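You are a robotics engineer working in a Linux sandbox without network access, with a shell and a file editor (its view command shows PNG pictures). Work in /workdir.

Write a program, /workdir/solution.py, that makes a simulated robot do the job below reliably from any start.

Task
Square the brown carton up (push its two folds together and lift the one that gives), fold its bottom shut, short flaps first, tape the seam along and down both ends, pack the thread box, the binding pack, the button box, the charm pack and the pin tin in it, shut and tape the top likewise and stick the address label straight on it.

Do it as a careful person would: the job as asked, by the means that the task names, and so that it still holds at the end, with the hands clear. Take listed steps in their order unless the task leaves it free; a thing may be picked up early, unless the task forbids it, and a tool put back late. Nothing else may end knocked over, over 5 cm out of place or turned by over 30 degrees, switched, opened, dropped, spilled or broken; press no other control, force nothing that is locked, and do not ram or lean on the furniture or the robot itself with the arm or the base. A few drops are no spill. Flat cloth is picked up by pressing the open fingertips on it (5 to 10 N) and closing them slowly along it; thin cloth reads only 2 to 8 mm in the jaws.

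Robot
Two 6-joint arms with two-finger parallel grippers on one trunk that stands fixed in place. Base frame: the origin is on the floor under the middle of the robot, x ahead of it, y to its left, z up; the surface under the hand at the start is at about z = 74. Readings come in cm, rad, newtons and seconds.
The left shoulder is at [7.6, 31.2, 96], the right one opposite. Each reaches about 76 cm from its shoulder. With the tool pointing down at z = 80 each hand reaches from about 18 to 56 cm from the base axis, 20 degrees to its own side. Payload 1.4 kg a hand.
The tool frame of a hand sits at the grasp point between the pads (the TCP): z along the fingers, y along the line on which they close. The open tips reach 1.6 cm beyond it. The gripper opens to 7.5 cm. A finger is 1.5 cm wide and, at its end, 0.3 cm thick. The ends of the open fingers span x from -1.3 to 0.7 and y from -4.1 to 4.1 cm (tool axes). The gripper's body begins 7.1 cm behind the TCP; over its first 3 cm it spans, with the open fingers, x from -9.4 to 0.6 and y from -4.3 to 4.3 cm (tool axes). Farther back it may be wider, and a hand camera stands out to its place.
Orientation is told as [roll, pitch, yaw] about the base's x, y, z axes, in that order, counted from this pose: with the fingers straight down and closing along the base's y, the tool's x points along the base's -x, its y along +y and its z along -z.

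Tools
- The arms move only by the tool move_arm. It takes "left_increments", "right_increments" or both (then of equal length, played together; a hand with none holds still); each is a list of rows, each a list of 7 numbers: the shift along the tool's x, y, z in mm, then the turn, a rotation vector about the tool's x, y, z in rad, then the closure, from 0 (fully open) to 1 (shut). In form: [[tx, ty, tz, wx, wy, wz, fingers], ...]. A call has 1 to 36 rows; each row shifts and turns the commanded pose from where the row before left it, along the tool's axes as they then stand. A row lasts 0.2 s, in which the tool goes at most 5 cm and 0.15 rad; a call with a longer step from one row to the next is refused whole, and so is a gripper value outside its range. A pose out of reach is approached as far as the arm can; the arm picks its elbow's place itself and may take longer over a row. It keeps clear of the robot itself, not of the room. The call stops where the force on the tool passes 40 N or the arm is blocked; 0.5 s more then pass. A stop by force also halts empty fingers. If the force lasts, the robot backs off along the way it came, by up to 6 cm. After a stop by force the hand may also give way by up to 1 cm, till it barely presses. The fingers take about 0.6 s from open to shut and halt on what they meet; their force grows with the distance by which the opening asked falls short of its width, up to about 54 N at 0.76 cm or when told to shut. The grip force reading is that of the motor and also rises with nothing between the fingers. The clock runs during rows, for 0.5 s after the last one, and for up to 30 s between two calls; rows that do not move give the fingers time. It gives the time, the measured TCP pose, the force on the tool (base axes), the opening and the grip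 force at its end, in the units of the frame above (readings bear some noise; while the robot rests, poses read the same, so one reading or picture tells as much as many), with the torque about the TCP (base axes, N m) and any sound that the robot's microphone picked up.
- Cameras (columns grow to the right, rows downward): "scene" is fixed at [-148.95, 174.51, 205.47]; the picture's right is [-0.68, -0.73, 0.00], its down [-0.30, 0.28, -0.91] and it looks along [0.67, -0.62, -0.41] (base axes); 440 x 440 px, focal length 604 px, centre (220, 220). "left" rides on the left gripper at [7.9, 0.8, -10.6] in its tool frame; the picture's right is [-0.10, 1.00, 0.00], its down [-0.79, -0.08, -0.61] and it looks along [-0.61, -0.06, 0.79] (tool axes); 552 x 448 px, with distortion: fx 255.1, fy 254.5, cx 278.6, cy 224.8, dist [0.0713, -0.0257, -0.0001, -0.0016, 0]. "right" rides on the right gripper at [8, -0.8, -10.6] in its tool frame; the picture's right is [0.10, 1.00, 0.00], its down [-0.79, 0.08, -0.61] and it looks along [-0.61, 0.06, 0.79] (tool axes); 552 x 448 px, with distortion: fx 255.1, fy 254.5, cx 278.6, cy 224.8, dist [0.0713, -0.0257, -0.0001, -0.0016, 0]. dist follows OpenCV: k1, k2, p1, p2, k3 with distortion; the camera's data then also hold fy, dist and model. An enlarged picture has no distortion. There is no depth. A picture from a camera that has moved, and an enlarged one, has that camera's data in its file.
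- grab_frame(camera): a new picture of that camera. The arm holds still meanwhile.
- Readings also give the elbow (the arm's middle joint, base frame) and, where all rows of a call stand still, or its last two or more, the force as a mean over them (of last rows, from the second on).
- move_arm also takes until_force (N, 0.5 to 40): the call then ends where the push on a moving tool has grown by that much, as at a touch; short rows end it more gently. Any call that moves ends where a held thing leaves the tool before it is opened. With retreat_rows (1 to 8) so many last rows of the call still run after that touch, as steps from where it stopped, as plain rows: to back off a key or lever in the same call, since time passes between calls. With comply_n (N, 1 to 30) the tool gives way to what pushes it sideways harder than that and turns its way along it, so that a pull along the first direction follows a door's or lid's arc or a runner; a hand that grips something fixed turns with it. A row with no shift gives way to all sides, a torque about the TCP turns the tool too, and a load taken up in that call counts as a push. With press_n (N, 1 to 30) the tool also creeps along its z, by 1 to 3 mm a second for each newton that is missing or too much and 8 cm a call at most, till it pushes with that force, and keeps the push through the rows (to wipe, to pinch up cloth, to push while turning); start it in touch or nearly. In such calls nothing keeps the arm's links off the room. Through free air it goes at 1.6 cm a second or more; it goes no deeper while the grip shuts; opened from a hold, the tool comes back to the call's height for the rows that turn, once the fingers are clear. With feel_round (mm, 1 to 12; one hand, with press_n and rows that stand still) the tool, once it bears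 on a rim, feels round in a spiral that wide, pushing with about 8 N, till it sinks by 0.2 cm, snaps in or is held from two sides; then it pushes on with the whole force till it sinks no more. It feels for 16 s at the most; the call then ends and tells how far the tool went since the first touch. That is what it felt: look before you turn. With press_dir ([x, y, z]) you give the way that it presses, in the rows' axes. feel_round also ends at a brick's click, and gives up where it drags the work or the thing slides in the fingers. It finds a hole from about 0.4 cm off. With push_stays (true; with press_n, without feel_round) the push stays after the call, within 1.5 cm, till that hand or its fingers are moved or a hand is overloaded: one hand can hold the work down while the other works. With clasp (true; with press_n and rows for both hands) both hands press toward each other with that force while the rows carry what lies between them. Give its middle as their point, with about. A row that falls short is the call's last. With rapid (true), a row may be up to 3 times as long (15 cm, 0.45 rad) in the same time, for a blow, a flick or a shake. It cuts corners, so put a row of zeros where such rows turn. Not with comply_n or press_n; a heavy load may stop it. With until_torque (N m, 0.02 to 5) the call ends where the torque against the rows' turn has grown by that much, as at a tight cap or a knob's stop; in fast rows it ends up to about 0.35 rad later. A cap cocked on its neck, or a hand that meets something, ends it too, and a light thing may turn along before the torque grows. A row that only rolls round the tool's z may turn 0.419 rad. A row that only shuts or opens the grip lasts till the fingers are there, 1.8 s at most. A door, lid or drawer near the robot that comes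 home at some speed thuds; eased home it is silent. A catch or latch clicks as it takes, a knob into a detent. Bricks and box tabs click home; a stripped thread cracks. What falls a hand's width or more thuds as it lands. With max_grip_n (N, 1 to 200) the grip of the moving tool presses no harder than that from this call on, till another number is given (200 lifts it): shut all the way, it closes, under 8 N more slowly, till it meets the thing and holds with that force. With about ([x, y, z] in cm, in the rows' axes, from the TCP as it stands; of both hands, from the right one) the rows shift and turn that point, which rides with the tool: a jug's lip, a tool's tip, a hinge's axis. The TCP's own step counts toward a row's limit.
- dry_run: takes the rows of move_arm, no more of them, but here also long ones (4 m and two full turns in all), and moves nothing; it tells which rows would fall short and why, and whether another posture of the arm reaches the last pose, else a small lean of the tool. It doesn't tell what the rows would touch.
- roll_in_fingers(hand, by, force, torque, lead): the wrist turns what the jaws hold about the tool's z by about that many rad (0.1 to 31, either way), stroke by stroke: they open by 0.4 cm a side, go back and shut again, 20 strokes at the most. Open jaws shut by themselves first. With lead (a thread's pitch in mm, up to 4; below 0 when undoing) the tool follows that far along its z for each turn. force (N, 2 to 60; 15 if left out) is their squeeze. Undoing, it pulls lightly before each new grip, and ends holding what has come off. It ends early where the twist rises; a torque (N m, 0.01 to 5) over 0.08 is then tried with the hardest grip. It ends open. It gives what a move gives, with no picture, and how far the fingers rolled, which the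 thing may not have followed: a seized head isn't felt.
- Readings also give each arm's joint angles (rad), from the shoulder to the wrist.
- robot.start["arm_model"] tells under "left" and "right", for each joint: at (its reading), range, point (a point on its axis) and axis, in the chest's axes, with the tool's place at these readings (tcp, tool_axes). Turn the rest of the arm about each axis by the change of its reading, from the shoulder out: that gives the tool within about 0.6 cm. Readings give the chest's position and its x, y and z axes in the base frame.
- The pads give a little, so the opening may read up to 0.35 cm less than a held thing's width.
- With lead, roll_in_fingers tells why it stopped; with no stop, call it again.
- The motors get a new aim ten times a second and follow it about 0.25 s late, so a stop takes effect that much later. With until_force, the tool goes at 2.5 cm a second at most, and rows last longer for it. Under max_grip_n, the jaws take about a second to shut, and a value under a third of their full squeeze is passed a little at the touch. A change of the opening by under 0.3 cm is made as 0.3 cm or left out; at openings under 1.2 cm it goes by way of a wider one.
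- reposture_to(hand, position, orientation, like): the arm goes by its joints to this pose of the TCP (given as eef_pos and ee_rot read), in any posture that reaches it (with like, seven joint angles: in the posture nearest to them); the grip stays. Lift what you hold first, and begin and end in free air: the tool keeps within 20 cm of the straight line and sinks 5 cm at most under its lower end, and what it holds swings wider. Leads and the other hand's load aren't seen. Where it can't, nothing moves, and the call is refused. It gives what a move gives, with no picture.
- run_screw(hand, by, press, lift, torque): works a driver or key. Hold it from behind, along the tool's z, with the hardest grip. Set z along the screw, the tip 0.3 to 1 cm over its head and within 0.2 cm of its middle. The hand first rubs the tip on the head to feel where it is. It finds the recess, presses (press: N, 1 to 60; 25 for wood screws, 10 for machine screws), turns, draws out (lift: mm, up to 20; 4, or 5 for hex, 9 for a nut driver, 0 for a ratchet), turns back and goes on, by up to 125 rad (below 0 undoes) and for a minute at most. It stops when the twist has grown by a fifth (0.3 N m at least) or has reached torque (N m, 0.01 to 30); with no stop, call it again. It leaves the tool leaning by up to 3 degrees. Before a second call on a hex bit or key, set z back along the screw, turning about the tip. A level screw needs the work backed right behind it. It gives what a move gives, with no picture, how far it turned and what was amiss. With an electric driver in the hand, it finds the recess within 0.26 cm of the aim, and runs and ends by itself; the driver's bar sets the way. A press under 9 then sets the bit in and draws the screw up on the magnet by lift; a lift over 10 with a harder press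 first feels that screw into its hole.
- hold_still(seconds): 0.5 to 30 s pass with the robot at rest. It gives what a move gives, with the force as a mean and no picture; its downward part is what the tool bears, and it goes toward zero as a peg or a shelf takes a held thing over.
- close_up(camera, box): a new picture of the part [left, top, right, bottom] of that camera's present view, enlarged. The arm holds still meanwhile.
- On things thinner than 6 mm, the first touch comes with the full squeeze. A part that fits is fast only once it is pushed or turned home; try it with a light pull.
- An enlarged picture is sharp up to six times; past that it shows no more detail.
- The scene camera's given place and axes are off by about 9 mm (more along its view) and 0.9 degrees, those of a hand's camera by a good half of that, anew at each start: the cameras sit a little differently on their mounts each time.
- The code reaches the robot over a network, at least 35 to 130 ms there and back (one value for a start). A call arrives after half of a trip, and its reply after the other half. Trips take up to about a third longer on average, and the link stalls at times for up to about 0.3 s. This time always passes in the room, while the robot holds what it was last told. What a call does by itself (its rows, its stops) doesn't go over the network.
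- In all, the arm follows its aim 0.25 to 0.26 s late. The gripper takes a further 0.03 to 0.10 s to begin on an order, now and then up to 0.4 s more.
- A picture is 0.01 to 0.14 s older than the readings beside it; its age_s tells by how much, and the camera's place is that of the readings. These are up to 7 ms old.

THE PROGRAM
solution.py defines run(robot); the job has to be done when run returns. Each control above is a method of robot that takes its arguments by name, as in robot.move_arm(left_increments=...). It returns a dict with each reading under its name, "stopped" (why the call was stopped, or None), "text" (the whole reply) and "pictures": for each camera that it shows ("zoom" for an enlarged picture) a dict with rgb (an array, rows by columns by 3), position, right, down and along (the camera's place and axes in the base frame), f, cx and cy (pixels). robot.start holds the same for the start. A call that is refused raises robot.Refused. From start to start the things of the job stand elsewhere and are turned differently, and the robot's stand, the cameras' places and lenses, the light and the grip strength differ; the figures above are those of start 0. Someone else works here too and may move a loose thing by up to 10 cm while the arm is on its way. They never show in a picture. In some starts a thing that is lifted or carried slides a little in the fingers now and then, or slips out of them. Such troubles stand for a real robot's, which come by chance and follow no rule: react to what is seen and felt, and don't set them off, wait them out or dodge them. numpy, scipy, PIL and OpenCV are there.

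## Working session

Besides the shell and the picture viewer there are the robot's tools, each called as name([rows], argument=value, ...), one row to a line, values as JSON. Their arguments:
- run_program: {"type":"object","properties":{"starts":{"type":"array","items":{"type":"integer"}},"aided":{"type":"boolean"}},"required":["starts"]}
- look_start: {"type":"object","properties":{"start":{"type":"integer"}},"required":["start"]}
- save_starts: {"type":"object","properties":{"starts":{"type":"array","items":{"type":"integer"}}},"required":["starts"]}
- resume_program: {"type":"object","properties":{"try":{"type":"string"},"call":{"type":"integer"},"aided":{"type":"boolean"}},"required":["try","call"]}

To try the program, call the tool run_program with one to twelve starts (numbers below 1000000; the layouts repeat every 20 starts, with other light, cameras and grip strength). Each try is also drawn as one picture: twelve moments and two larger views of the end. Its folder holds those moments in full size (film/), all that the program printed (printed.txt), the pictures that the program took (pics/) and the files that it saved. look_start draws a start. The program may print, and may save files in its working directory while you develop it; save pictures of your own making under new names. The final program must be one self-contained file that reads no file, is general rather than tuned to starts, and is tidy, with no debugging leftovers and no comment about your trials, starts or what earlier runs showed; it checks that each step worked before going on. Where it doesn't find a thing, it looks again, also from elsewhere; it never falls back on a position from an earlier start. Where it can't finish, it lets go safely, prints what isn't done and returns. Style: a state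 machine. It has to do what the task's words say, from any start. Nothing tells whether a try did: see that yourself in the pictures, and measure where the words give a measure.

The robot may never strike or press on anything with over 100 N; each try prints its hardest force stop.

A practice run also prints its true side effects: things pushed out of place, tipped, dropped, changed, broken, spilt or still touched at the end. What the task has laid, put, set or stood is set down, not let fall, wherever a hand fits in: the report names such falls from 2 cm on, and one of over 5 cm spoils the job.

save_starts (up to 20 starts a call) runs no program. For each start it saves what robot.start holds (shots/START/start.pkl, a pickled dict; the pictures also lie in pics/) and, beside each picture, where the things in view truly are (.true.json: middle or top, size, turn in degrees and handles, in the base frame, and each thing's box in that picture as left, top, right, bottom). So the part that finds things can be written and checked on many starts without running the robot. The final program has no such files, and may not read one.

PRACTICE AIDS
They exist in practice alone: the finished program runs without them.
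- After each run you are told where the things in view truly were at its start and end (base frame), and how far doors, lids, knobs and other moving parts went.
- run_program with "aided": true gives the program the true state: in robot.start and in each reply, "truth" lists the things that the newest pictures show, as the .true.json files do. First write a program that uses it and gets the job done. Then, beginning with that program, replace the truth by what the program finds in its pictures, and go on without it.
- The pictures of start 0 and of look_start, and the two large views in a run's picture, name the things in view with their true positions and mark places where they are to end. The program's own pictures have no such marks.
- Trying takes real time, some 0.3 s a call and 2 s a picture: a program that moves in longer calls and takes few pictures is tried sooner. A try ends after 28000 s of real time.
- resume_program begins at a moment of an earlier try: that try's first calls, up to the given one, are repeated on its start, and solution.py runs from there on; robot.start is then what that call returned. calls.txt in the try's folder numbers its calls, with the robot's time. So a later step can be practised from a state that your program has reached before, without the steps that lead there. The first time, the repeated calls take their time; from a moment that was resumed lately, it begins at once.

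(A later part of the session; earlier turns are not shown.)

run_program(starts=[78,79,80,81,82,83,84,85,86,87,88,89], aided=true)

```text
start 78: the program ran to its end; ended at 1379 s after 685 calls; force stops 0; side effects: none; picture: runs/090_start78/film.png
truly, at the start (base frame, cm): thread box middle [56.0, 25.0, 76.1], turned -90.0 degrees; brown carton inside top [35.0, -8.5, 82.3], turned -90.0 degrees; binding pack middle [47.0, 25.0, 75.6], turned -90.0 degrees; button box middle [38.0, 26.0, 75.9], turned -90.0 degrees; charm pack middle [53.0, 14.3, 75.8], turned -90.0 degrees; pin tin middle [41.0, 14.5, 75.7], turned -90.0 degrees; address label middle [59.9, -31.0, 81.5], turned -90.0 degrees; brown carton left bottom flap middle [30.8, -5.0, 74.8], turned to 0.0 degrees (shut 90.0, open 0.0); brown carton front bottom flap middle [30.4, -8.5, 74.2], turned to 0.0 degrees (shut 90.0, open 0.0); brown carton left wall middle [39.5, -5.0, 74.8], turned to 2.0 degrees (shut 90.0, open 0.0); brown carton back bottom flap middle [30.4, -24.5, 75.1], turned to 0.0 degrees (shut 90.0, open 0.0); brown carton back wall middle [39.5, -24.5, 75.1], turned to 178.0 degrees (shut 90.0, open 0.0); brown carton left top flap middle [48.2, -5.0, 74.8], turned to 0.0 degrees (shut 90.0, open 0.0); brown carton front top flap middle [48.6, -8.5, 74.2], turned to 0.0 degrees (shut 90.0, open 0.0); brown carton right bottom flap middle [30.8, -28.0, 74.5], turned to -0.0 degrees (shut 90.0, open 0.0); brown carton right wall middle [39.5, -28.0, 74.5], turned to 2.0 degrees (shut 90.0, open 0.0)
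truly, at the end (base frame, cm): brown carton middle [44.8, 3.2, 79.2], turned -15.0 degrees; address label middle [41.5, -8.6, 84.5], turned -105.0 degrees; red tape gun middle [45.0, -46.6, 76.9], turned -1.0 degrees; order board middle [47.0, 20.5, 74.3], turned -90.0 degrees; brown carton back wall middle [40.7, -12.6, 79.2], turned to 90.5 degrees (shut 90.0, open 0.0); label feeder middle [62.5, -31.0, 77.7], turned -90.0 degrees; brown carton back top flap middle [41.8, -8.7, 84.3], turned to 90.1 degrees (shut 90.0, open 0.0)
truly, parts that move: brown carton left bottom flap turns from 90 (shut) to 0 (open) degrees: 0 at the start, 0 to 152 on the way, 89.7 at the end; brown carton front bottom flap turns from 90 (shut) to 0 (open) degrees: 0 at the start, -2.4 to 90.3 on the way, 90 at the end; brown carton left wall turns from 90 (shut) to 0 (open) degrees: 2 at the start, 2 to 95.2 on the way, 89.4 at the end; brown carton back bottom flap turns from 90 (shut) to 0 (open) degrees: 0 at the start, -4 to 90.4 on the way, 90 at the end; brown carton back wall turns from 90 (shut) to 0 (open) degrees: 178 at the start, 45 to 178 on the way, 90.5 at the end; brown carton left top flap turns from 90 (shut) to 0 (open) degrees: 0 at the start, 0 to 137.9 on the way, 89.8 at the end; brown carton front top flap turns from 90 (shut) to 0 (open) degrees: 0 at the start, -2.2 to 90.3 on the way, 90.1 at the end; brown carton right bottom flap turns from 90 (shut) to 0 (open) degrees: -0 at the start, -0 to 155.8 on the way, 89.7 at the end

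start 79: the program ran to its end; ended at 1356 s after 649 calls; force stops 0; side effects: none; picture: runs/090_start79/film.png
truly, at the start (base frame, cm): thread box middle [56.0, 25.0, 76.1], turned -90.0 degrees; brown carton inside top [35.0, -8.5, 82.3], turned -90.0 degrees; binding pack middle [47.0, 25.0, 75.6], turned -90.0 degrees; button box middle [38.0, 26.0, 75.9], turned -90.0 degrees; charm pack middle [53.0, 14.3, 75.8], turned -90.0 degrees; pin tin middle [41.0, 14.5, 75.7], turned -90.0 degrees; address label middle [59.9, -31.0, 81.5], turned -90.0 degrees; brown carton front bottom flap middle [30.4, -8.5, 74.2], turned to 0.0 degrees (shut 90.0, open 0.0); brown carton left bottom flap middle [30.8, -5.0, 74.8], turned to 0.0 degrees (shut 90.0, open 0.0); brown carton left wall middle [39.5, -5.0, 74.8], turned to 2.0 degrees (shut 90.0, open 0.0); brown carton back bottom flap middle [30.4, -24.5, 75.1], turned to 0.0 degrees (shut 90.0, open 0.0); brown carton back wall middle [39.5, -24.5, 75.1], turned to 178.0 degrees (shut 90.0, open 0.0); brown carton right bottom flap middle [30.8, -28.0, 74.5], turned to -0.0 degrees (shut 90.0, open 0.0); brown carton left top flap middle [48.2, -5.0, 74.8], turned to 0.0 degrees (shut 90.0, open 0.0); brown carton front top flap middle [48.6, -8.5, 74.2], turned to 0.0 degrees (shut 90.0, open 0.0); brown carton right wall middle [39.5, -28.0, 74.5], turned to 2.0 degrees (shut 90.0, open 0.0)
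truly, at the end (base frame, cm): brown carton middle [44.4, 3.4, 79.2], turned -15.0 degrees; address label middle [41.4, -8.3, 84.5], turned -104.0 degrees; red tape gun middle [44.8, -46.9, 76.9], turned 0.0 degrees; order board middle [47.0, 20.5, 74.3], turned -90.0 degrees; brown carton back wall middle [40.4, -12.5, 79.2], turned to 90.5 degrees (shut 90.0, open 0.0); label feeder middle [62.5, -31.0, 77.7], turned -90.0 degrees; brown carton back top flap middle [41.4, -8.5, 84.3], turned to 90.2 degrees (shut 90.0, open 0.0)
truly, parts that move: brown carton front bottom flap turns from 90 (shut) to 0 (open) degrees: 0 at the start, -1.8 to 90.3 on the way, 90 at the end; brown carton left bottom flap turns from 90 (shut) to 0 (open) degrees: 0 at the start, 0 to 151.7 on the way, 89.7 at the end; brown carton left wall turns from 90 (shut) to 0 (open) degrees: 2 at the start, 2 to 96.3 on the way, 89.5 at the end; brown carton back bottom flap turns from 90 (shut) to 0 (open) degrees: 0 at the start, -2 to 90.3 on the way, 90 at the end; brown carton back wall turns from 90 (shut) to 0 (open) degrees: 178 at the start, 45 to 178 on the way, 90.5 at the end; brown carton right bottom flap turns from 90 (shut) to 0 (open) degrees: -0 at the start, -0 to 149 on the way, 89.7 at the end; brown carton left top flap turns from 90 (shut) to 0 (open) degrees: 0 at the start, 0 to 137.9 on the way, 89.9 at the end; brown carton front top flap turns from 90 (shut) to 0 (open) degrees: 0 at the start, -2.1 to 90.3 on the way, 90.1 at the end

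start 80: the program ran to its end; ended at 1388 s after 682 calls; force stops 0; side effects: none; picture: runs/090_start80/film.png
truly, at the start (base frame, cm): brown carton middle [42.3, -9.7, 74.2], turned -92.0 degrees; thread box middle [58.1, 22.6, 76.1], turned -103.0 degrees; brown carton inside top [37.8, -9.6, 82.3], turned -92.0 degrees; binding pack middle [49.4, 24.6, 75.6], turned -103.0 degrees; button box middle [40.9, 27.7, 75.9], turned -103.0 degrees; charm pack middle [52.8, 12.8, 75.8], turned -103.0 degrees; pin tin middle [41.1, 15.8, 75.7], turned -103.0 degrees; address label middle [60.0, -30.3, 81.5], turned -102.0 degrees; red tape gun middle [44.8, -47.2, 76.9], turned 2.0 degrees; brown carton right bottom flap middle [33.0, -29.0, 74.5], turned to -0.0 degrees (shut 90.0, open 0.0); brown carton right wall middle [41.7, -29.3, 74.5], turned to 2.0 degrees (shut 90.0, open 0.0); brown carton back bottom flap middle [32.7, -25.5, 75.1], turned to 0.0 degrees (shut 90.0, open 0.0); brown carton back wall middle [41.8, -25.7, 75.1], turned to 178.0 degrees (shut 90.0, open 0.0); brown carton back top flap middle [51.0, -26.0, 75.1], turned to 0.0 degrees (shut 90.0, open 0.0); label feeder middle [62.6, -30.8, 77.7], turned -102.0 degrees; order board middle [48.4, 20.2, 74.3], turned -103.0 degrees
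truly, at the end (base frame, cm): brown carton middle [43.9, 4.1, 79.2], turned -15.0 degrees; address label middle [40.5, -7.6, 84.5], turned -105.0 degrees; red tape gun middle [44.9, -47.2, 76.9], turned 2.0 degrees; order board middle [48.3, 20.2, 74.3], turned -103.0 degrees; brown carton back wall middle [39.6, -11.7, 79.2], turned to 90.4 degrees (shut 90.0, open 0.0); label feeder middle [62.6, -30.8, 77.7], turned -102.0 degrees; brown carton back top flap middle [40.7, -7.8, 84.3], turned to 90.3 degrees (shut 90.0, open 0.0)
truly, parts that move: brown carton right bottom flap turns from 90 (shut) to 0 (open) degrees: -0 at the start, -0 to 157.2 on the way, 89.7 at the end; brown carton right wall turns from 90 (shut) to 0 (open) degrees: 2 at the start, 2 to 92.4 on the way, 89.6 at the end; brown carton back bottom flap turns from 90 (shut) to 0 (open) degrees: 0 at the start, -2 to 90.4 on the way, 90 at the end; brown carton back wall turns from 90 (shut) to 0 (open) degrees: 178 at the start, 45 to 178 on the way, 90.4 at the end; brown carton back top flap turns from 90 (shut) to 0 (open) degrees: 0 at the start, 0 to 90.3 on the way, 90.3 at the end; brown carton front bottom flap turns from 90 (shut) to 0 (open) degrees: 0 at the start, -1.5 to 90.3 on the way, 90 at the end; brown carton left wall turns from 90 (shut) to 0 (open) degrees: 2 at the start, 2 to 135 on the way, 89.6 at the end; brown carton left bottom flap turns from 90 (shut) to 0 (open) degrees: 0 at the start, 0 to 152.9 on the way, 89.7 at the end

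start 81: the program ran to its end; ended at 1352 s after 682 calls; force stops 0; side effects: none; picture: runs/090_start81/film.png
truly, at the start (base frame, cm): thread box middle [56.9, 26.5, 76.1], turned -91.0 degrees; brown carton inside top [32.6, -10.9, 82.3], turned -81.0 degrees; binding pack middle [47.9, 26.6, 75.6], turned -91.0 degrees; button box middle [38.9, 27.8, 75.9], turned -91.0 degrees; charm pack middle [53.7, 15.8, 75.8], turned -91.0 degrees; pin tin middle [41.7, 16.2, 75.7], turned -91.0 degrees; address label middle [62.3, -30.8, 81.5], turned -81.0 degrees; brown carton left bottom flap middle [27.8, -8.1, 74.8], turned to 0.0 degrees (shut 90.0, open 0.0); brown carton front bottom flap middle [28.0, -11.6, 74.2], turned to 0.0 degrees (shut 90.0, open 0.0); brown carton left wall middle [36.5, -6.8, 74.8], turned to 2.0 degrees (shut 90.0, open 0.0); brown carton left top flap middle [45.1, -5.5, 74.8], turned to 0.0 degrees (shut 90.0, open 0.0); brown carton back bottom flap middle [30.4, -27.4, 75.1], turned to 0.0 degrees (shut 90.0, open 0.0); brown carton front top flap middle [46.0, -8.9, 74.2], turned to 0.0 degrees (shut 90.0, open 0.0); brown carton back wall middle [39.4, -26.0, 75.1], turned to 178.0 degrees (shut 90.0, open 0.0); brown carton right bottom flap middle [31.3, -30.8, 74.5], turned to -0.0 degrees (shut 90.0, open 0.0); brown carton right wall middle [39.9, -29.5, 74.5], turned to 2.0 degrees (shut 90.0, open 0.0)
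truly, at the end (base frame, cm): brown carton middle [45.5, 3.4, 79.2], turned -14.0 degrees; address label middle [42.5, -8.1, 84.5], turned -104.0 degrees; red tape gun middle [44.0, -46.6, 76.9], turned -2.0 degrees; order board middle [47.8, 22.1, 74.3], turned -91.0 degrees; brown carton back wall middle [41.5, -12.5, 79.2], turned to 90.4 degrees (shut 90.0, open 0.0); brown carton back top flap middle [42.5, -8.6, 84.3], turned to 90.2 degrees (shut 90.0, open 0.0); label feeder middle [64.8, -30.3, 77.7], turned -81.0 degrees
truly, parts that move: brown carton left bottom flap turns from 90 (shut) to 0 (open) degrees: 0 at the start, 0 to 152.4 on the way, 89.7 at the end; brown carton front bottom flap turns from 90 (shut) to 0 (open) degrees: 0 at the start, -1.7 to 90.3 on the way, 90 at the end; brown carton left wall turns from 90 (shut) to 0 (open) degrees: 2 at the start, 2 to 96.3 on the way, 89.6 at the end; brown carton left top flap turns from 90 (shut) to 0 (open) degrees: 0 at the start, 0 to 137.9 on the way, 90 at the end; brown carton back bottom flap turns from 90 (shut) to 0 (open) degrees: 0 at the start, -3.2 to 90.3 on the way, 90 at the end; brown carton front top flap turns from 90 (shut) to 0 (open) degrees: 0 at the start, -2.1 to 90.3 on the way, 90.1 at the end; brown carton back wall turns from 90 (shut) to 0 (open) degrees: 178 at the start, 45 to 178 on the way, 90.4 at the end; brown carton right bottom flap turns from 90 (shut) to 0 (open) degrees: -0 at the start, -0 to 150.5 on the way, 89.7 at the end

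start 82: the program ran to its end; ended at 1382 s after 696 calls; force stops 0; side effects: none; picture: runs/090_start82/film.png
truly, at the start (base frame, cm): brown carton middle [41.9, -9.5, 74.2], turned -107.0 degrees; thread box middle [56.3, 24.6, 76.1], turned -89.0 degrees; brown carton inside top [37.6, -8.2, 82.3], turned -107.0 degrees; binding pack middle [47.3, 24.5, 75.6], turned -89.0 degrees; button box middle [38.3, 25.4, 75.9], turned -89.0 degrees; charm pack middle [53.4, 13.9, 75.8], turned -89.0 degrees; pin tin middle [41.4, 14.0, 75.7], turned -89.0 degrees; address label middle [62.1, -31.2, 81.5], turned -104.0 degrees; red tape gun middle [45.2, -47.2, 76.9], turned -1.0 degrees; brown carton right wall middle [36.1, -28.2, 74.5], turned to 2.0 degrees (shut 90.0, open 0.0); brown carton right bottom flap middle [27.8, -25.6, 74.5], turned to -0.0 degrees (shut 90.0, open 0.0); brown carton back wall middle [37.2, -24.8, 75.1], turned to 178.0 degrees (shut 90.0, open 0.0); brown carton back bottom flap middle [28.5, -22.1, 75.1], turned to 0.0 degrees (shut 90.0, open 0.0); brown carton right top flap middle [44.5, -30.7, 74.5], turned to -0.0 degrees (shut 90.0, open 0.0); brown carton back top flap middle [45.9, -27.5, 75.1], turned to 0.0 degrees (shut 90.0, open 0.0); order board middle [47.4, 20.0, 74.3], turned -89.0 degrees
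truly, at the end (base frame, cm): brown carton middle [43.6, 3.9, 79.2], turned -15.0 degrees; address label middle [40.4, -8.0, 84.5], turned -106.0 degrees; red tape gun middle [45.3, -47.1, 76.9], turned -1.0 degrees; order board middle [47.4, 20.0, 74.3], turned -89.0 degrees; brown carton back wall middle [39.5, -12.0, 79.2], turned to 90.4 degrees (shut 90.0, open 0.0); brown carton back top flap middle [40.5, -8.0, 84.3], turned to 90.3 degrees (shut 90.0, open 0.0); label feeder middle [64.6, -31.8, 77.7], turned -104.0 degrees
truly, parts that move: brown carton right wall turns from 90 (shut) to 0 (open) degrees: 2 at the start, 2 to 91 on the way, 89.6 at the end; brown carton right bottom flap turns from 90 (shut) to 0 (open) degrees: -0 at the start, -0 to 150.2 on the way, 89.7 at the end; brown carton back wall turns from 90 (shut) to 0 (open) degrees: 178 at the start, 45 to 178 on the way, 90.4 at the end; brown carton back bottom flap turns from 90 (shut) to 0 (open) degrees: 0 at the start, -3.1 to 90.3 on the way, 90 at the end; brown carton right top flap turns from 90 (shut) to 0 (open) degrees: -0 at the start, -0 to 143.5 on the way, 90 at the end; brown carton back top flap turns from 90 (shut) to 0 (open) degrees: 0 at the start, -0.2 to 90.3 on the way, 90.3 at the end; brown carton front top flap turns from 90 (shut) to 0 (open) degrees: 0 at the start, -2.2 to 90.3 on the way, 90.1 at the end; brown carton left wall turns from 90 (shut) to 0 (open) degrees: 2 at the start, 2 to 135 on the way, 89.6 at the end
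Trouble in pack: an arm was stopped: stopped in row 5 (left hand): the held thing left the tool; the commanded pose is now the measured one.
Trouble in recover: an arm was stopped: stopped in row 1 (left hand): the held thing left the tool; the commanded pose is now the measured one.

start 83: the program ran to its end; ended at 1412 s after 715 calls; force stops 0; side effects: none; picture: runs/090_start83/film.png
truly, at the start (base frame, cm): thread box middle [57.3, 25.7, 76.1], turned -94.0 degrees; brown carton inside top [31.9, -9.6, 82.3], turned -96.0 degrees; binding pack middle [48.3, 26.4, 75.6], turned -94.0 degrees; button box middle [39.4, 28.1, 75.9], turned -94.0 degrees; charm pack middle [53.5, 15.3, 75.8], turned -94.0 degrees; pin tin middle [41.6, 16.4, 75.7], turned -94.0 degrees; address label middle [59.4, -30.1, 81.5], turned -114.0 degrees; brown carton front bottom flap middle [27.2, -9.1, 74.2], turned to 0.0 degrees (shut 90.0, open 0.0); brown carton left bottom flap middle [28.0, -5.7, 74.8], turned to 0.0 degrees (shut 90.0, open 0.0); brown carton back bottom flap middle [25.5, -25.0, 75.1], turned to 0.0 degrees (shut 90.0, open 0.0); brown carton left wall middle [36.7, -6.6, 74.8], turned to 2.0 degrees (shut 90.0, open 0.0); brown carton back wall middle [34.5, -26.0, 75.1], turned to 178.0 degrees (shut 90.0, open 0.0); brown carton right bottom flap middle [25.5, -28.5, 74.5], turned to -0.0 degrees (shut 90.0, open 0.0); brown carton right wall middle [34.2, -29.5, 74.5], turned to 2.0 degrees (shut 90.0, open 0.0); brown carton front top flap middle [45.4, -11.1, 74.2], turned to 0.0 degrees (shut 90.0, open 0.0); brown carton left top flap middle [45.4, -7.6, 74.8], turned to 0.0 degrees (shut 90.0, open 0.0)
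truly, at the end (base frame, cm): brown carton middle [43.6, 3.7, 79.2], turned -12.0 degrees; address label middle [40.9, -8.0, 84.5], turned -100.0 degrees; red tape gun middle [45.4, -47.3, 76.9], turned 1.0 degrees; order board middle [48.0, 21.9, 74.3], turned -94.0 degrees; label feeder middle [61.8, -31.2, 77.7], turned -114.0 degrees; brown carton back wall middle [40.2, -12.3, 79.2], turned to 90.4 degrees (shut 90.0, open 0.0); brown carton back top flap middle [41.1, -8.3, 84.3], turned to 90.2 degrees (shut 90.0, open 0.0)
truly, parts that move: brown carton front bottom flap turns from 90 (shut) to 0 (open) degrees: 0 at the start, -2.9 to 90.3 on the way, 90.2 at the end; brown carton left bottom flap turns from 90 (shut) to 0 (open) degrees: 0 at the start, 0 to 152 on the way, 89.7 at the end; brown carton back bottom flap turns from 90 (shut) to 0 (open) degrees: 0 at the start, -2 to 90.4 on the way, 90 at the end; brown carton left wall turns from 90 (shut) to 0 (open) degrees: 2 at the start, 2 to 95.5 on the way, 89.6 at the end; brown carton back wall turns from 90 (shut) to 0 (open) degrees: 178 at the start, 45 to 178 on the way, 90.4 at the end; brown carton right bottom flap turns from 90 (shut) to 0 (open) degrees: -0 at the start, -0 to 157.1 on the way, 89.7 at the end; brown carton right wall turns from 90 (shut) to 0 (open) degrees: 2 at the start, 2 to 135 on the way, 89.6 at the end; brown carton front top flap turns from 90 (shut) to 0 (open) degrees: 0 at the start, -2.1 to 90.3 on the way, 90.1 at the end

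start 84: the program ran to its end; ended at 1389 s after 670 calls; force stops 0; side effects: none; picture: runs/090_start84/film.png
truly, at the start (base frame, cm): brown carton middle [37.5, -6.2, 74.2], turned -102.0 degrees; thread box middle [56.0, 25.0, 76.1], turned -90.0 degrees; brown carton inside top [33.2, -5.2, 82.3], turned -102.0 degrees; binding pack middle [47.0, 25.0, 75.6], turned -90.0 degrees; button box middle [38.0, 26.0, 75.9], turned -90.0 degrees; charm pack middle [53.0, 14.3, 75.8], turned -90.0 degrees; pin tin middle [41.0, 14.5, 75.7], turned -90.0 degrees; address label middle [58.2, -29.9, 81.5], turned -87.0 degrees; brown carton back bottom flap middle [25.3, -19.9, 75.1], turned to 0.0 degrees (shut 90.0, open 0.0); brown carton back wall middle [34.2, -21.8, 75.1], turned to 178.0 degrees (shut 90.0, open 0.0); brown carton front bottom flap middle [28.6, -4.3, 74.2], turned to 0.0 degrees (shut 90.0, open 0.0); brown carton left bottom flap middle [29.7, -0.9, 74.8], turned to 0.0 degrees (shut 90.0, open 0.0); order board middle [47.0, 20.5, 74.3], turned -90.0 degrees; brown carton left wall middle [38.2, -2.7, 74.8], turned to 2.0 degrees (shut 90.0, open 0.0); brown carton back top flap middle [43.2, -23.7, 75.1], turned to 0.0 degrees (shut 90.0, open 0.0); brown carton front top flap middle [46.5, -8.0, 74.2], turned to 0.0 degrees (shut 90.0, open 0.0)
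truly, at the end (base frame, cm): brown carton middle [43.7, 3.4, 79.2], turned -11.0 degrees; address label middle [41.1, -8.5, 84.5], turned -101.0 degrees; red tape gun middle [43.6, -47.0, 76.9], turned 8.0 degrees; order board middle [47.0, 20.5, 74.3], turned -90.0 degrees; brown carton back wall middle [40.7, -12.7, 79.2], turned to 90.5 degrees (shut 90.0, open 0.0); label feeder middle [60.8, -29.7, 77.7], turned -86.0 degrees; brown carton back top flap middle [41.5, -8.7, 84.3], turned to 90.2 degrees (shut 90.0, open 0.0)
truly, parts that move: brown carton back bottom flap turns from 90 (shut) to 0 (open) degrees: 0 at the start, -2.2 to 90.3 on the way, 90 at the end; brown carton back wall turns from 90 (shut) to 0 (open) degrees: 178 at the start, 45 to 178 on the way, 90.5 at the end; brown carton front bottom flap turns from 90 (shut) to 0 (open) degrees: 0 at the start, -1.9 to 90.3 on the way, 90 at the end; brown carton left bottom flap turns from 90 (shut) to 0 (open) degrees: 0 at the start, 0 to 151.9 on the way, 89.7 at the end; brown carton left wall turns from 90 (shut) to 0 (open) degrees: 2 at the start, 2 to 95.7 on the way, 89.5 at the end; brown carton back top flap turns from 90 (shut) to 0 (open) degrees: 0 at the start, 0 to 90.3 on the way, 90.2 at the end; brown carton front top flap turns from 90 (shut) to 0 (open) degrees: 0 at the start, -2.1 to 90.3 on the way, 90.1 at the end; brown carton right wall turns from 90 (shut) to 0 (open) degrees: 2 at the start, 2 to 135 on the way, 89.6 at the end

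start 85: the program ran to its end; ended at 1359 s after 691 calls; force stops 0; side effects: none; picture: runs/090_start85/film.png
truly, at the start (base frame, cm): brown carton middle [43.6, -6.7, 74.2], turned -124.0 degrees; thread box middle [56.0, 25.0, 76.1], turned -90.0 degrees; brown carton inside top [39.9, -4.2, 82.3], turned -124.0 degrees; binding pack middle [47.0, 25.0, 75.6], turned -90.0 degrees; button box middle [38.0, 26.0, 75.9], turned -90.0 degrees; charm pack middle [53.0, 14.3, 75.8], turned -90.0 degrees; pin tin middle [41.0, 14.5, 75.7], turned -90.0 degrees; address label middle [57.5, -28.7, 81.5], turned -94.0 degrees; brown carton back bottom flap middle [27.0, -14.7, 75.1], turned to 0.0 degrees (shut 90.0, open 0.0); brown carton front bottom flap middle [36.1, -1.6, 74.2], turned to 0.0 degrees (shut 90.0, open 0.0); brown carton left bottom flap middle [38.4, 1.1, 74.8], turned to 0.0 degrees (shut 90.0, open 0.0); brown carton back wall middle [34.6, -19.9, 75.1], turned to 178.0 degrees (shut 90.0, open 0.0); brown carton right bottom flap middle [25.4, -17.9, 74.5], turned to -0.0 degrees (shut 90.0, open 0.0); brown carton left wall middle [45.6, -3.8, 74.8], turned to 2.0 degrees (shut 90.0, open 0.0); brown carton right wall middle [32.6, -22.8, 74.5], turned to 2.0 degrees (shut 90.0, open 0.0); brown carton back top flap middle [42.1, -25.1, 75.1], turned to 0.0 degrees (shut 90.0, open 0.0)
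truly, at the end (base frame, cm): brown carton middle [43.8, 4.0, 79.2], turned -13.0 degrees; address label middle [40.9, -7.8, 84.5], turned -102.0 degrees; red tape gun middle [44.3, -49.0, 76.9], turned 0.0 degrees; order board middle [47.0, 20.5, 74.3], turned -90.0 degrees; label feeder middle [60.1, -28.8, 77.7], turned -94.0 degrees; brown carton back wall middle [40.3, -12.0, 79.2], turned to 90.4 degrees (shut 90.0, open 0.0); brown carton back top flap middle [41.2, -8.0, 84.3], turned to 90.2 degrees (shut 90.0, open 0.0)
truly, parts that move: brown carton back bottom flap turns from 90 (shut) to 0 (open) degrees: 0 at the start, -2.1 to 90.3 on the way, 90 at the end; brown carton front bottom flap turns from 90 (shut) to 0 (open) degrees: 0 at the start, -2.1 to 90.3 on the way, 90 at the end; brown carton left bottom flap turns from 90 (shut) to 0 (open) degrees: 0 at the start, 0 to 152.3 on the way, 89.7 at the end; brown carton back wall turns from 90 (shut) to 0 (open) degrees: 178 at the start, 45 to 178 on the way, 90.4 at the end; brown carton right bottom flap turns from 90 (shut) to 0 (open) degrees: -0 at the start, -0 to 150.7 on the way, 89.7 at the end; brown carton left wall turns from 90 (shut) to 0 (open) degrees: 2 at the start, 2 to 96.4 on the way, 89.6 at the end; brown carton right wall turns from 90 (shut) to 0 (open) degrees: 2 at the start, 2 to 135 on the way, 89.6 at the end; brown carton back top flap turns from 90 (shut) to 0 (open) degrees: 0 at the start, 0 to 90.3 on the way, 90.2 at the end

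start 86: the program ran to its end; ended at 1380 s after 682 calls; force stops 0; side effects: none; picture: runs/090_start86/film.png
truly, at the start (base frame, cm): brown carton middle [40.9, -4.7, 74.2], turned -93.0 degrees; thread box middle [56.0, 25.0, 76.1], turned -90.0 degrees; brown carton inside top [36.4, -4.5, 82.3], turned -93.0 degrees; binding pack middle [47.0, 25.0, 75.6], turned -90.0 degrees; button box middle [38.0, 26.0, 75.9], turned -90.0 degrees; charm pack middle [53.0, 14.3, 75.8], turned -90.0 degrees; pin tin middle [41.0, 14.5, 75.7], turned -90.0 degrees; address label middle [59.5, -32.8, 81.5], turned -83.0 degrees; order board middle [47.0, 20.5, 74.3], turned -90.0 degrees; brown carton left bottom flap middle [32.4, -0.7, 74.8], turned to 0.0 degrees (shut 90.0, open 0.0); red tape gun middle [44.9, -47.0, 76.9], turned 0.0 degrees; brown carton left wall middle [41.1, -1.2, 74.8], turned to 2.0 degrees (shut 90.0, open 0.0); brown carton front bottom flap middle [31.8, -4.2, 74.2], turned to 0.0 degrees (shut 90.0, open 0.0); brown carton right bottom flap middle [31.1, -23.7, 74.5], turned to -0.0 degrees (shut 90.0, open 0.0); brown carton left top flap middle [49.8, -1.6, 74.8], turned to 0.0 degrees (shut 90.0, open 0.0); brown carton right wall middle [39.9, -24.2, 74.5], turned to 2.0 degrees (shut 90.0, open 0.0)
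truly, at the end (base frame, cm): brown carton middle [44.8, 4.1, 79.2], turned -14.0 degrees; address label middle [41.8, -7.5, 84.5], turned -104.0 degrees; red tape gun middle [45.1, -47.3, 76.9], turned 0.0 degrees; order board middle [47.0, 20.5, 74.3], turned -90.0 degrees; label feeder middle [62.0, -32.5, 77.7], turned -83.0 degrees; brown carton back wall middle [40.9, -11.8, 79.2], turned to 90.5 degrees (shut 90.0, open 0.0); brown carton back top flap middle [41.9, -7.8, 84.3], turned to 90.2 degrees (shut 90.0, open 0.0)
truly, parts that move: brown carton left bottom flap turns from 90 (shut) to 0 (open) degrees: 0 at the start, 0 to 152.1 on the way, 89.7 at the end; brown carton left wall turns from 90 (shut) to 0 (open) degrees: 2 at the start, 2 to 135 on the way, 89.5 at the end; brown carton front bottom flap turns from 90 (shut) to 0 (open) degrees: 0 at the start, -2.5 to 90.3 on the way, 90 at the end; brown carton right bottom flap turns from 90 (shut) to 0 (open) degrees: -0 at the start, -0 to 151.6 on the way, 89.7 at the end; brown carton left top flap turns from 90 (shut) to 0 (open) degrees: 0 at the start, 0 to 137.9 on the way, 90 at the end; brown carton right wall turns from 90 (shut) to 0 (open) degrees: 2 at the start, 2 to 90.8 on the way, 89.5 at the end; brown carton back bottom flap turns from 90 (shut) to 0 (open) degrees: 0 at the start, -3.1 to 90.3 on the way, 90 at the end; brown carton back wall turns from 90 (shut) to 0 (open) degrees: 178 at the start, 45 to 178 on the way, 90.5 at the end

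start 87: the program ran to its end; ended at 1556 s after 783 calls; force stops 0; side effects: none; picture: runs/090_start87/film.png
truly, at the start (base frame, cm): brown carton middle [37.8, -8.9, 74.2], turned -95.0 degrees; thread box middle [54.3, 25.2, 76.1], turned -80.0 degrees; brown carton inside top [33.4, -8.6, 82.3], turned -95.0 degrees; binding pack middle [45.4, 23.7, 75.6], turned -80.0 degrees; button box middle [36.4, 23.2, 75.9], turned -80.0 degrees; charm pack middle [53.1, 14.2, 75.8], turned -80.0 degrees; pin tin middle [41.3, 12.4, 75.7], turned -80.0 degrees; address label middle [59.5, -30.1, 81.5], turned -82.0 degrees; brown carton back wall middle [36.5, -24.8, 75.1], turned to 178.0 degrees (shut 90.0, open 0.0); brown carton back bottom flap middle [27.4, -24.1, 75.1], turned to 0.0 degrees (shut 90.0, open 0.0); brown carton right wall middle [36.3, -28.4, 74.5], turned to 2.0 degrees (shut 90.0, open 0.0); brown carton left wall middle [38.1, -5.4, 74.8], turned to 2.0 degrees (shut 90.0, open 0.0); brown carton back top flap middle [45.6, -25.6, 75.1], turned to 0.0 degrees (shut 90.0, open 0.0); brown carton front bottom flap middle [28.7, -8.2, 74.2], turned to 0.0 degrees (shut 90.0, open 0.0); brown carton right bottom flap middle [27.5, -27.6, 74.5], turned to -0.0 degrees (shut 90.0, open 0.0); brown carton left bottom flap middle [29.4, -4.7, 74.8], turned to 0.0 degrees (shut 90.0, open 0.0)
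truly, at the end (base frame, cm): brown carton middle [44.8, 3.9, 79.2], turned -12.0 degrees; address label middle [42.0, -7.9, 84.5], turned -101.0 degrees; red tape gun middle [44.7, -47.4, 76.9], turned -4.0 degrees; order board middle [46.2, 19.3, 74.3], turned -80.0 degrees; label feeder middle [62.0, -29.8, 77.7], turned -82.0 degrees; brown carton back wall middle [41.6, -12.2, 79.2], turned to 90.4 degrees (shut 90.0, open 0.0); brown carton back top flap middle [42.4, -8.2, 84.3], turned to 90.2 degrees (shut 90.0, open 0.0)
truly, parts that move: brown carton back wall turns from 90 (shut) to 0 (open) degrees: 178 at the start, 45 to 178 on the way, 90.4 at the end; brown carton back bottom flap turns from 90 (shut) to 0 (open) degrees: 0 at the start, -2.4 to 90.3 on the way, 90 at the end; brown carton right wall turns from 90 (shut) to 0 (open) degrees: 2 at the start, 2 to 135 on the way, 89.6 at the end; brown carton left wall turns from 90 (shut) to 0 (open) degrees: 2 at the start, 2 to 95.5 on the way, 89.6 at the end; brown carton back top flap turns from 90 (shut) to 0 (open) degrees: 0 at the start, 0 to 90.3 on the way, 90.2 at the end; brown carton front bottom flap turns from 90 (shut) to 0 (open) degrees: 0 at the start, -1.5 to 90.3 on the way, 90 at the end; brown carton right bottom flap turns from 90 (shut) to 0 (open) degrees: -0 at the start, -0 to 152 on the way, 89.7 at the end; brown carton left bottom flap turns from 90 (shut) to 0 (open) degrees: 0 at the start, 0 to 152.6 on the way, 89.7 at the end
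Trouble in pack: an arm was stopped: stopped in row 4 (left hand): the held thing left the tool; the commanded pose is now the measured one.
Trouble in tape: the roller has left its way.

start 88: the program ran to its end; ended at 1449 s after 698 calls; force stops 0; side effects: none; picture: runs/090_start88/film.png
truly, at the start (base frame, cm): brown carton middle [40.3, -9.4, 74.2], turned -90.0 degrees; thread box middle [55.1, 28.6, 76.1], turned -83.0 degrees; brown carton inside top [35.8, -9.5, 82.3], turned -90.0 degrees; binding pack middle [46.1, 27.6, 75.6], turned -83.0 degrees; button box middle [37.1, 27.5, 75.9], turned -83.0 degrees; charm pack middle [53.3, 17.6, 75.8], turned -83.0 degrees; pin tin middle [41.4, 16.4, 75.7], turned -83.0 degrees; address label middle [59.7, -29.4, 81.5], turned -99.0 degrees; brown carton back bottom flap middle [31.2, -25.5, 75.1], turned to 0.0 degrees (shut 90.0, open 0.0); brown carton back wall middle [40.3, -25.4, 75.1], turned to 178.0 degrees (shut 90.0, open 0.0); brown carton front bottom flap middle [31.1, -9.5, 74.2], turned to 0.0 degrees (shut 90.0, open 0.0); brown carton left bottom flap middle [31.5, -5.9, 74.8], turned to 0.0 degrees (shut 90.0, open 0.0); brown carton left wall middle [40.3, -5.9, 74.8], turned to 2.0 degrees (shut 90.0, open 0.0); brown carton right bottom flap middle [31.6, -29.0, 74.5], turned to -0.0 degrees (shut 90.0, open 0.0); brown carton right wall middle [40.3, -29.0, 74.5], turned to 2.0 degrees (shut 90.0, open 0.0); brown carton back top flap middle [49.4, -25.4, 75.1], turned to 0.0 degrees (shut 90.0, open 0.0)
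truly, at the end (base frame, cm): brown carton middle [42.6, 3.5, 79.2], turned -13.0 degrees; address label middle [39.8, -8.7, 84.5], turned -103.0 degrees; red tape gun middle [43.5, -46.7, 76.9], turned -2.0 degrees; order board middle [46.7, 23.1, 74.3], turned -83.0 degrees; brown carton back wall middle [39.1, -12.5, 79.2], turned to 90.5 degrees (shut 90.0, open 0.0); label feeder middle [62.3, -29.8, 77.7], turned -100.0 degrees; brown carton back top flap middle [40.0, -8.5, 84.3], turned to 90.2 degrees (shut 90.0, open 0.0)
truly, parts that move: brown carton back bottom flap turns from 90 (shut) to 0 (open) degrees: 0 at the start, -2.3 to 90.3 on the way, 90 at the end; brown carton back wall turns from 90 (shut) to 0 (open) degrees: 178 at the start, 45 to 178 on the way, 90.5 at the end; brown carton front bottom flap turns from 90 (shut) to 0 (open) degrees: 0 at the start, -1.5 to 90.3 on the way, 90 at the end; brown carton left bottom flap turns from 90 (shut) to 0 (open) degrees: 0 at the start, 0 to 151.7 on the way, 89.7 at the end; brown carton left wall turns from 90 (shut) to 0 (open) degrees: 2 at the start, 2 to 94.7 on the way, 89.5 at the end; brown carton right bottom flap turns from 90 (shut) to 0 (open) degrees: -0 at the start, -0 to 149.6 on the way, 89.7 at the end; brown carton right wall turns from 90 (shut) to 0 (open) degrees: 2 at the start, 2 to 135 on the way, 89.5 at the end; brown carton back top flap turns from 90 (shut) to 0 (open) degrees: 0 at the start, 0 to 90.3 on the way, 90.2 at the end
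Trouble in pack: the hand missed the binding pack.

start 89: the program ran to its end; ended at 1414 s after 708 calls; force stops 0; side effects: none; picture: runs/090_start89/film.png
truly, at the start (base frame, cm): brown carton middle [36.2, -6.3, 74.2], turned -60.0 degrees; thread box middle [56.9, 27.2, 76.1], turned -90.0 degrees; brown carton inside top [32.4, -8.6, 82.3], turned -60.0 degrees; binding pack middle [47.9, 27.3, 75.6], turned -90.0 degrees; button box middle [38.9, 28.3, 75.9], turned -90.0 degrees; charm pack middle [53.9, 16.5, 75.8], turned -90.0 degrees; pin tin middle [41.9, 16.8, 75.7], turned -90.0 degrees; address label middle [61.9, -31.2, 81.5], turned -86.0 degrees; brown carton left bottom flap middle [26.9, -7.7, 74.8], turned to 0.0 degrees (shut 90.0, open 0.0); brown carton front bottom flap middle [28.3, -10.9, 74.2], turned to 0.0 degrees (shut 90.0, open 0.0); brown carton left wall middle [34.4, -3.3, 74.8], turned to 2.0 degrees (shut 90.0, open 0.0); brown carton back bottom flap middle [36.4, -24.7, 75.1], turned to 0.0 degrees (shut 90.0, open 0.0); brown carton back wall middle [44.3, -20.1, 75.1], turned to 178.0 degrees (shut 90.0, open 0.0); brown carton left top flap middle [42.0, 1.2, 74.8], turned to 0.0 degrees (shut 90.0, open 0.0); brown carton front top flap middle [44.1, -1.7, 74.2], turned to 0.0 degrees (shut 90.0, open 0.0); brown carton right bottom flap middle [38.5, -27.5, 74.5], turned to -0.0 degrees (shut 90.0, open 0.0)
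truly, at the end (base frame, cm): brown carton middle [44.7, 3.6, 79.2], turned -14.0 degrees; address label middle [41.6, -7.9, 84.5], turned -104.0 degrees; red tape gun middle [42.3, -48.0, 76.9], turned 0.0 degrees; order board middle [47.9, 22.8, 74.3], turned -90.0 degrees; brown carton back wall middle [40.8, -12.3, 79.2], turned to 90.4 degrees (shut 90.0, open 0.0); label feeder middle [64.5, -31.1, 77.7], turned -86.0 degrees; brown carton back top flap middle [41.8, -8.4, 84.3], turned to 90.2 degrees (shut 90.0, open 0.0)
truly, parts that move: brown carton left bottom flap turns from 90 (shut) to 0 (open) degrees: 0 at the start, 0 to 152.2 on the way, 89.7 at the end; brown carton front bottom flap turns from 90 (shut) to 0 (open) degrees: 0 at the start, -1.1 to 90.3 on the way, 90 at the end; brown carton left wall turns from 90 (shut) to 0 (open) degrees: 2 at the start, 2 to 96.2 on the way, 89.6 at the end; brown carton back bottom flap turns from 90 (shut) to 0 (open) degrees: 0 at the start, -2.9 to 90.3 on the way, 90 at the end; brown carton back wall turns from 90 (shut) to 0 (open) degrees: 178 at the start, 45 to 178 on the way, 90.4 at the end; brown carton left top flap turns from 90 (shut) to 0 (open) degrees: 0 at the start, 0 to 137.9 on the way, 89.9 at the end; brown carton front top flap turns from 90 (shut) to 0 (open) degrees: 0 at the start, -2.1 to 90.3 on the way, 90.1 at the end; brown carton right bottom flap turns from 90 (shut) to 0 (open) degrees: -0 at the start, -0 to 149.2 on the way, 89.7 at the end
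```

```bash
cd /workdir && for s in 82 87 88; do echo "== $s"; grep -n "Trouble" -B7 -A9 runs/090_start$s/log.txt | grep -v "NONE\|carton stands" | cut -c1-210; done; grep -h "inside" runs/090*/log.txt | grep pin | cut -c1-220
```

```text
== 82
151-392    inside thread(1.7 3.6 -3.1 4.5 3) binding(1.8 -3.7 -3.7 -5.5 3) button(-7.6 -3.8 -3.3 -1.5 0) charm(-1.4 -3.4 -1.7 -0.5 3) moved (-0.09 -0.03 0)
152-392    patch charm pack 19.50 0.00 -3.75
153-392 STATE 2 1 pack 1
154-400 grasp (-0.16 -0.01 -0.03) (-0.15 -0.25 -0.56)
155-401 pin tin 5.26
156-402    STOPPED stopped in row 5 (left hand): the held thing left the tool; the commanded pose is now the measured one | left joints allow a turn about the tool's z of: [0.698, -3.491] / stopped in row 5 (le
157-402    ! stopped in row 5 (left hand): the held thing left the tool; the commanded pose is now the measured one
158:402 PRINT Trouble in pack: an arm was stopped: stopped in row 5 (left hand): the held thing left the tool; the commanded pose is now the measured one.
159-402 STATE 2 1 recover 1
160-403    STOPPED stopped in row 1 (left hand): the held thing left the tool; the commanded pose is now the measured one | right joints allow a turn about the tool's z of: [2.793, -1.396] / stopped in row 1 (l
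161-403    ! stopped in row 1 (left hand): the held thing left the tool; the commanded pose is now the measured one
162:403 PRINT Trouble in recover: an arm was stopped: stopped in row 1 (left hand): the held thing left the tool; the commanded pose is now the measured one.
163-403 STATE 2 1 recover 2
165-414 STATE 2 1 inspect 1
167-418 STATE 2 1 look_in 1
168-420    inside thread(1.7 3.6 -3.1 4.5 3) binding(1.8 -3.7 -3.7 -5.5 3) button(-7.6 -3.8 -3.3 -1.5 0) charm(-1.4 -3.4 -1.7 -0.5 3) moved (-0.1 -0.02 0)
169-420    patch pin tin 7.12 7.38 -5.40
170-422 STATE 2 1 pack 2
171-429 grasp (-0.14 -0.02 -0.19) (0 0 0)
== 87
134-361    patch binding pack 6.44 0.00 -1.98
135-361 STATE 2 3 pack 1
137-368 grasp (0.11 0.16 -0.05) (0 0 0)
138-369 button box 4.08
139-370    STOPPED stopped in row 4 (left hand): the held thing left the tool; the commanded pose is now the measured one | left joints allow a turn about the tool's z of: [0.524, -3.665] / stopped in row 4 (le
140-370    ! stopped in row 4 (left hand): the held thing left the tool; the commanded pose is now the measured one
141:370 PRINT Trouble in pack: an arm was stopped: stopped in row 4 (left hand): the held thing left the tool; the commanded pose is now the measured one.
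142-370 STATE 2 3 recover 1
144-380 STATE 2 3 inspect 1
146-384 STATE 2 3 look_in 1
147-386    inside thread(1.7 3.9 -3.1 4.1 3) binding(2.4 -3.6 -3.7 -4.9 3) moved (-0.11 -0.05 0)
148-386    patch button box 6.06 5.88 -1.75
149-388 STATE 2 3 pack 2
--
221-578    slid (-0.05 -0.06 -0 -0.04 -0.7) 0.05
222-579 roll (1.5 6.65 68) (3.14 0.04 6.05) (0.23 -3.57 -3.07) 2.18 (70.18 -0.4) rip
223-580    slid (-0.04 -0.06 0 0.03 -0.76) 0.04
224-581 roll (4.5 6.65 59) (6.17 -0.23 6.04) (-0.32 -3.59 -3.29) 2.18 (61.01 -0.04) rip
225-582    slid (0 -0.02 0.01 0.06 -1.24) 0.02
226-583 roll (7.5 6.65 51) (9.29 -0.3 6.08) (-1.09 -4.05 -3.8) 2.18 (53.46 0.3) rip
227-584    slid (0.01 -0.01 0.01 -0.04 -1.08) 0.02
228:585 PRINT Trouble in tape: the roller has left its way.
229-585 STATE 3 0 recover 1
230-588    ! heard: snap
232-601 STATE 3 0 inspect 5
234-605 STATE 3 0 tape 2
235-607    find tape gun (37.96 -54.92 41.21) 146 0.87 0.91 -0.17  err (-0.09 0.12 0 0.21)
236-611 tape gun 2.18
237-615 shut (2.41 -1.73 0.68)
== 88
126-323    inside thread(1.9 3.7 -3.1 3.4 3) moved (-0.09 -0.07 0)
127-323    patch thread box 14.44 0.00 -2.25
128-323 STATE 2 4 pack 1
131-330 grasp (0.05 0.17 0.04) (0 0 0)
132-331 binding pack 0.00
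133:331 PRINT Trouble in pack: the hand missed the binding pack.
134-331 STATE 2 4 recover 1
136-340 STATE 2 4 inspect 1
138-344 STATE 2 4 pack 2
140-351 grasp (0.06 0.12 -0.11) (0 0 0)
141-352 binding pack 4.35
142-356    in hand binding pack (-0.19 0.01 -0.01 -1.53 0.26) 0.86 | err (0.27 0.06 0.02) 1.23
418    inside thread(2.2 3.2 -3.1 3.8 3) binding(1.7 -4 -3.7 -5.2 3) button(-7.8 -4 -3.3 -3.2 0) charm(-0.8 -3.7 -1.6 -1.2 3) pin(-7.9 3.2 -3.4 -0.2 0) moved (-0.13 -0.1 0)
400    inside thread(1.7 3.6 -3.1 3.8 3) binding(2 -3.8 -3.7 -5.2 3) button(-7.3 -3.6 -3.3 -1.2 0) charm(-1 -3.4 -1.6 -0.2 3) pin(-7.6 3.3 -3.4 -0.2 0) moved (-0.08 -0.1 0)
430    inside thread(1.9 3.8 -3.1 2.7 3) binding(1.9 -3.6 -3.7 -5.3 3) button(-7.5 -3.7 -3.3 -0.3 0) charm(-0.9 -3.5 -1.6 -1.3 3) pin(-7.4 3.7 -3.4 -11.3 0) moved (-0.06 -0.07 0)
435    inside thread(2 3.7 -3.1 6.3 3) binding(2.4 -3.8 -3.7 -4.7 4) button(-7.3 -3.5 -3.3 -0.7 0) charm(-0.7 -3.5 -1.6 -2.7 4) pin(-7.3 3.7 -3.4 -0.7 0) moved (-0.06 -0.11 0)
445    inside thread(1.7 3.6 -3.1 4.5 3) binding(1.9 -3.8 -3.7 -5.5 3) button(-7.7 -3.8 -3.3 -1.5 0) charm(-1.1 -3.7 -1.6 -3.5 3) pin(-7.7 3.6 -3.4 1.5 0) moved (-0.1 -0.03 0)
446    inside thread(1.8 3.7 -3.1 3.2 3) binding(1.9 -3.7 -3.7 -6.8 3) button(-7.4 -3.7 -3.3 0.2 0) charm(-0.8 -3.6 -1.6 -0.8 3) pin(-7.4 3.4 -3.4 -4.8 0) moved (-0 -0.05 0)
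428    inside thread(1.7 3.7 -3.1 4.5 3) binding(1.7 -3.3 -3.7 -5.5 3) button(-7.4 -3.6 -3.3 0.5 0) charm(-0.9 -3.4 -1.6 -0.5 3) pin(-7.4 3.6 -3.4 -0.5 0) moved (-0.05 -0.12 0)
438    inside thread(1.9 3.6 -3.1 4.1 3) binding(2.1 -3.8 -3.7 -4.9 3) button(-7.4 -3.7 -3.3 -0.9 0) charm(-1 -3.7 -1.6 -1.9 3) pin(-7.4 3.5 -3.4 -0.9 0) moved (-0.08 -0.09 0)
430    inside thread(1.7 3.4 -3.1 3.6 3) binding(3.4 -4.5 -3.6 -5.4 4) button(-7.8 -3.8 -3.3 0.6 0) charm(-0.8 -3.9 -1.7 -0.4 4) pin(-7.4 3 -3.4 -0.4 0) moved (-0.12 -0.03 0)
457    inside thread(1.7 3.9 -3.1 4.1 3) binding(2.4 -3.6 -3.7 -4.9 3) button(-7.5 -3.4 -3.3 -0.9 0) charm(-0.8 -3.5 -1.7 2.1 3) pin(-7.4 3.4 -3.4 8.1 0) moved (-0.14 -0.04 0)
449    inside thread(1.8 3.6 -3.1 3.9 3) binding(1.8 -3.6 -3.7 -6.1 3) button(-7.2 -3.6 -3.3 -2.1 0) charm(-0.7 -2.8 -1.6 -7.1 3) pin(-7.9 3.9 -3.4 5.9 0) moved (-0.06 -0.12 0)
460    inside thread(1.9 3.6 -3.1 4.3 3) binding(2.8 -4 -3.6 -5.7 4) button(-7.6 -3.8 -3.3 0.3 0) charm(-0.8 -3.7 -1.7 0.3 4) pin(-7.5 3.4 -3.4 -0.7 0) moved (-0.12 -0.05 0)
```

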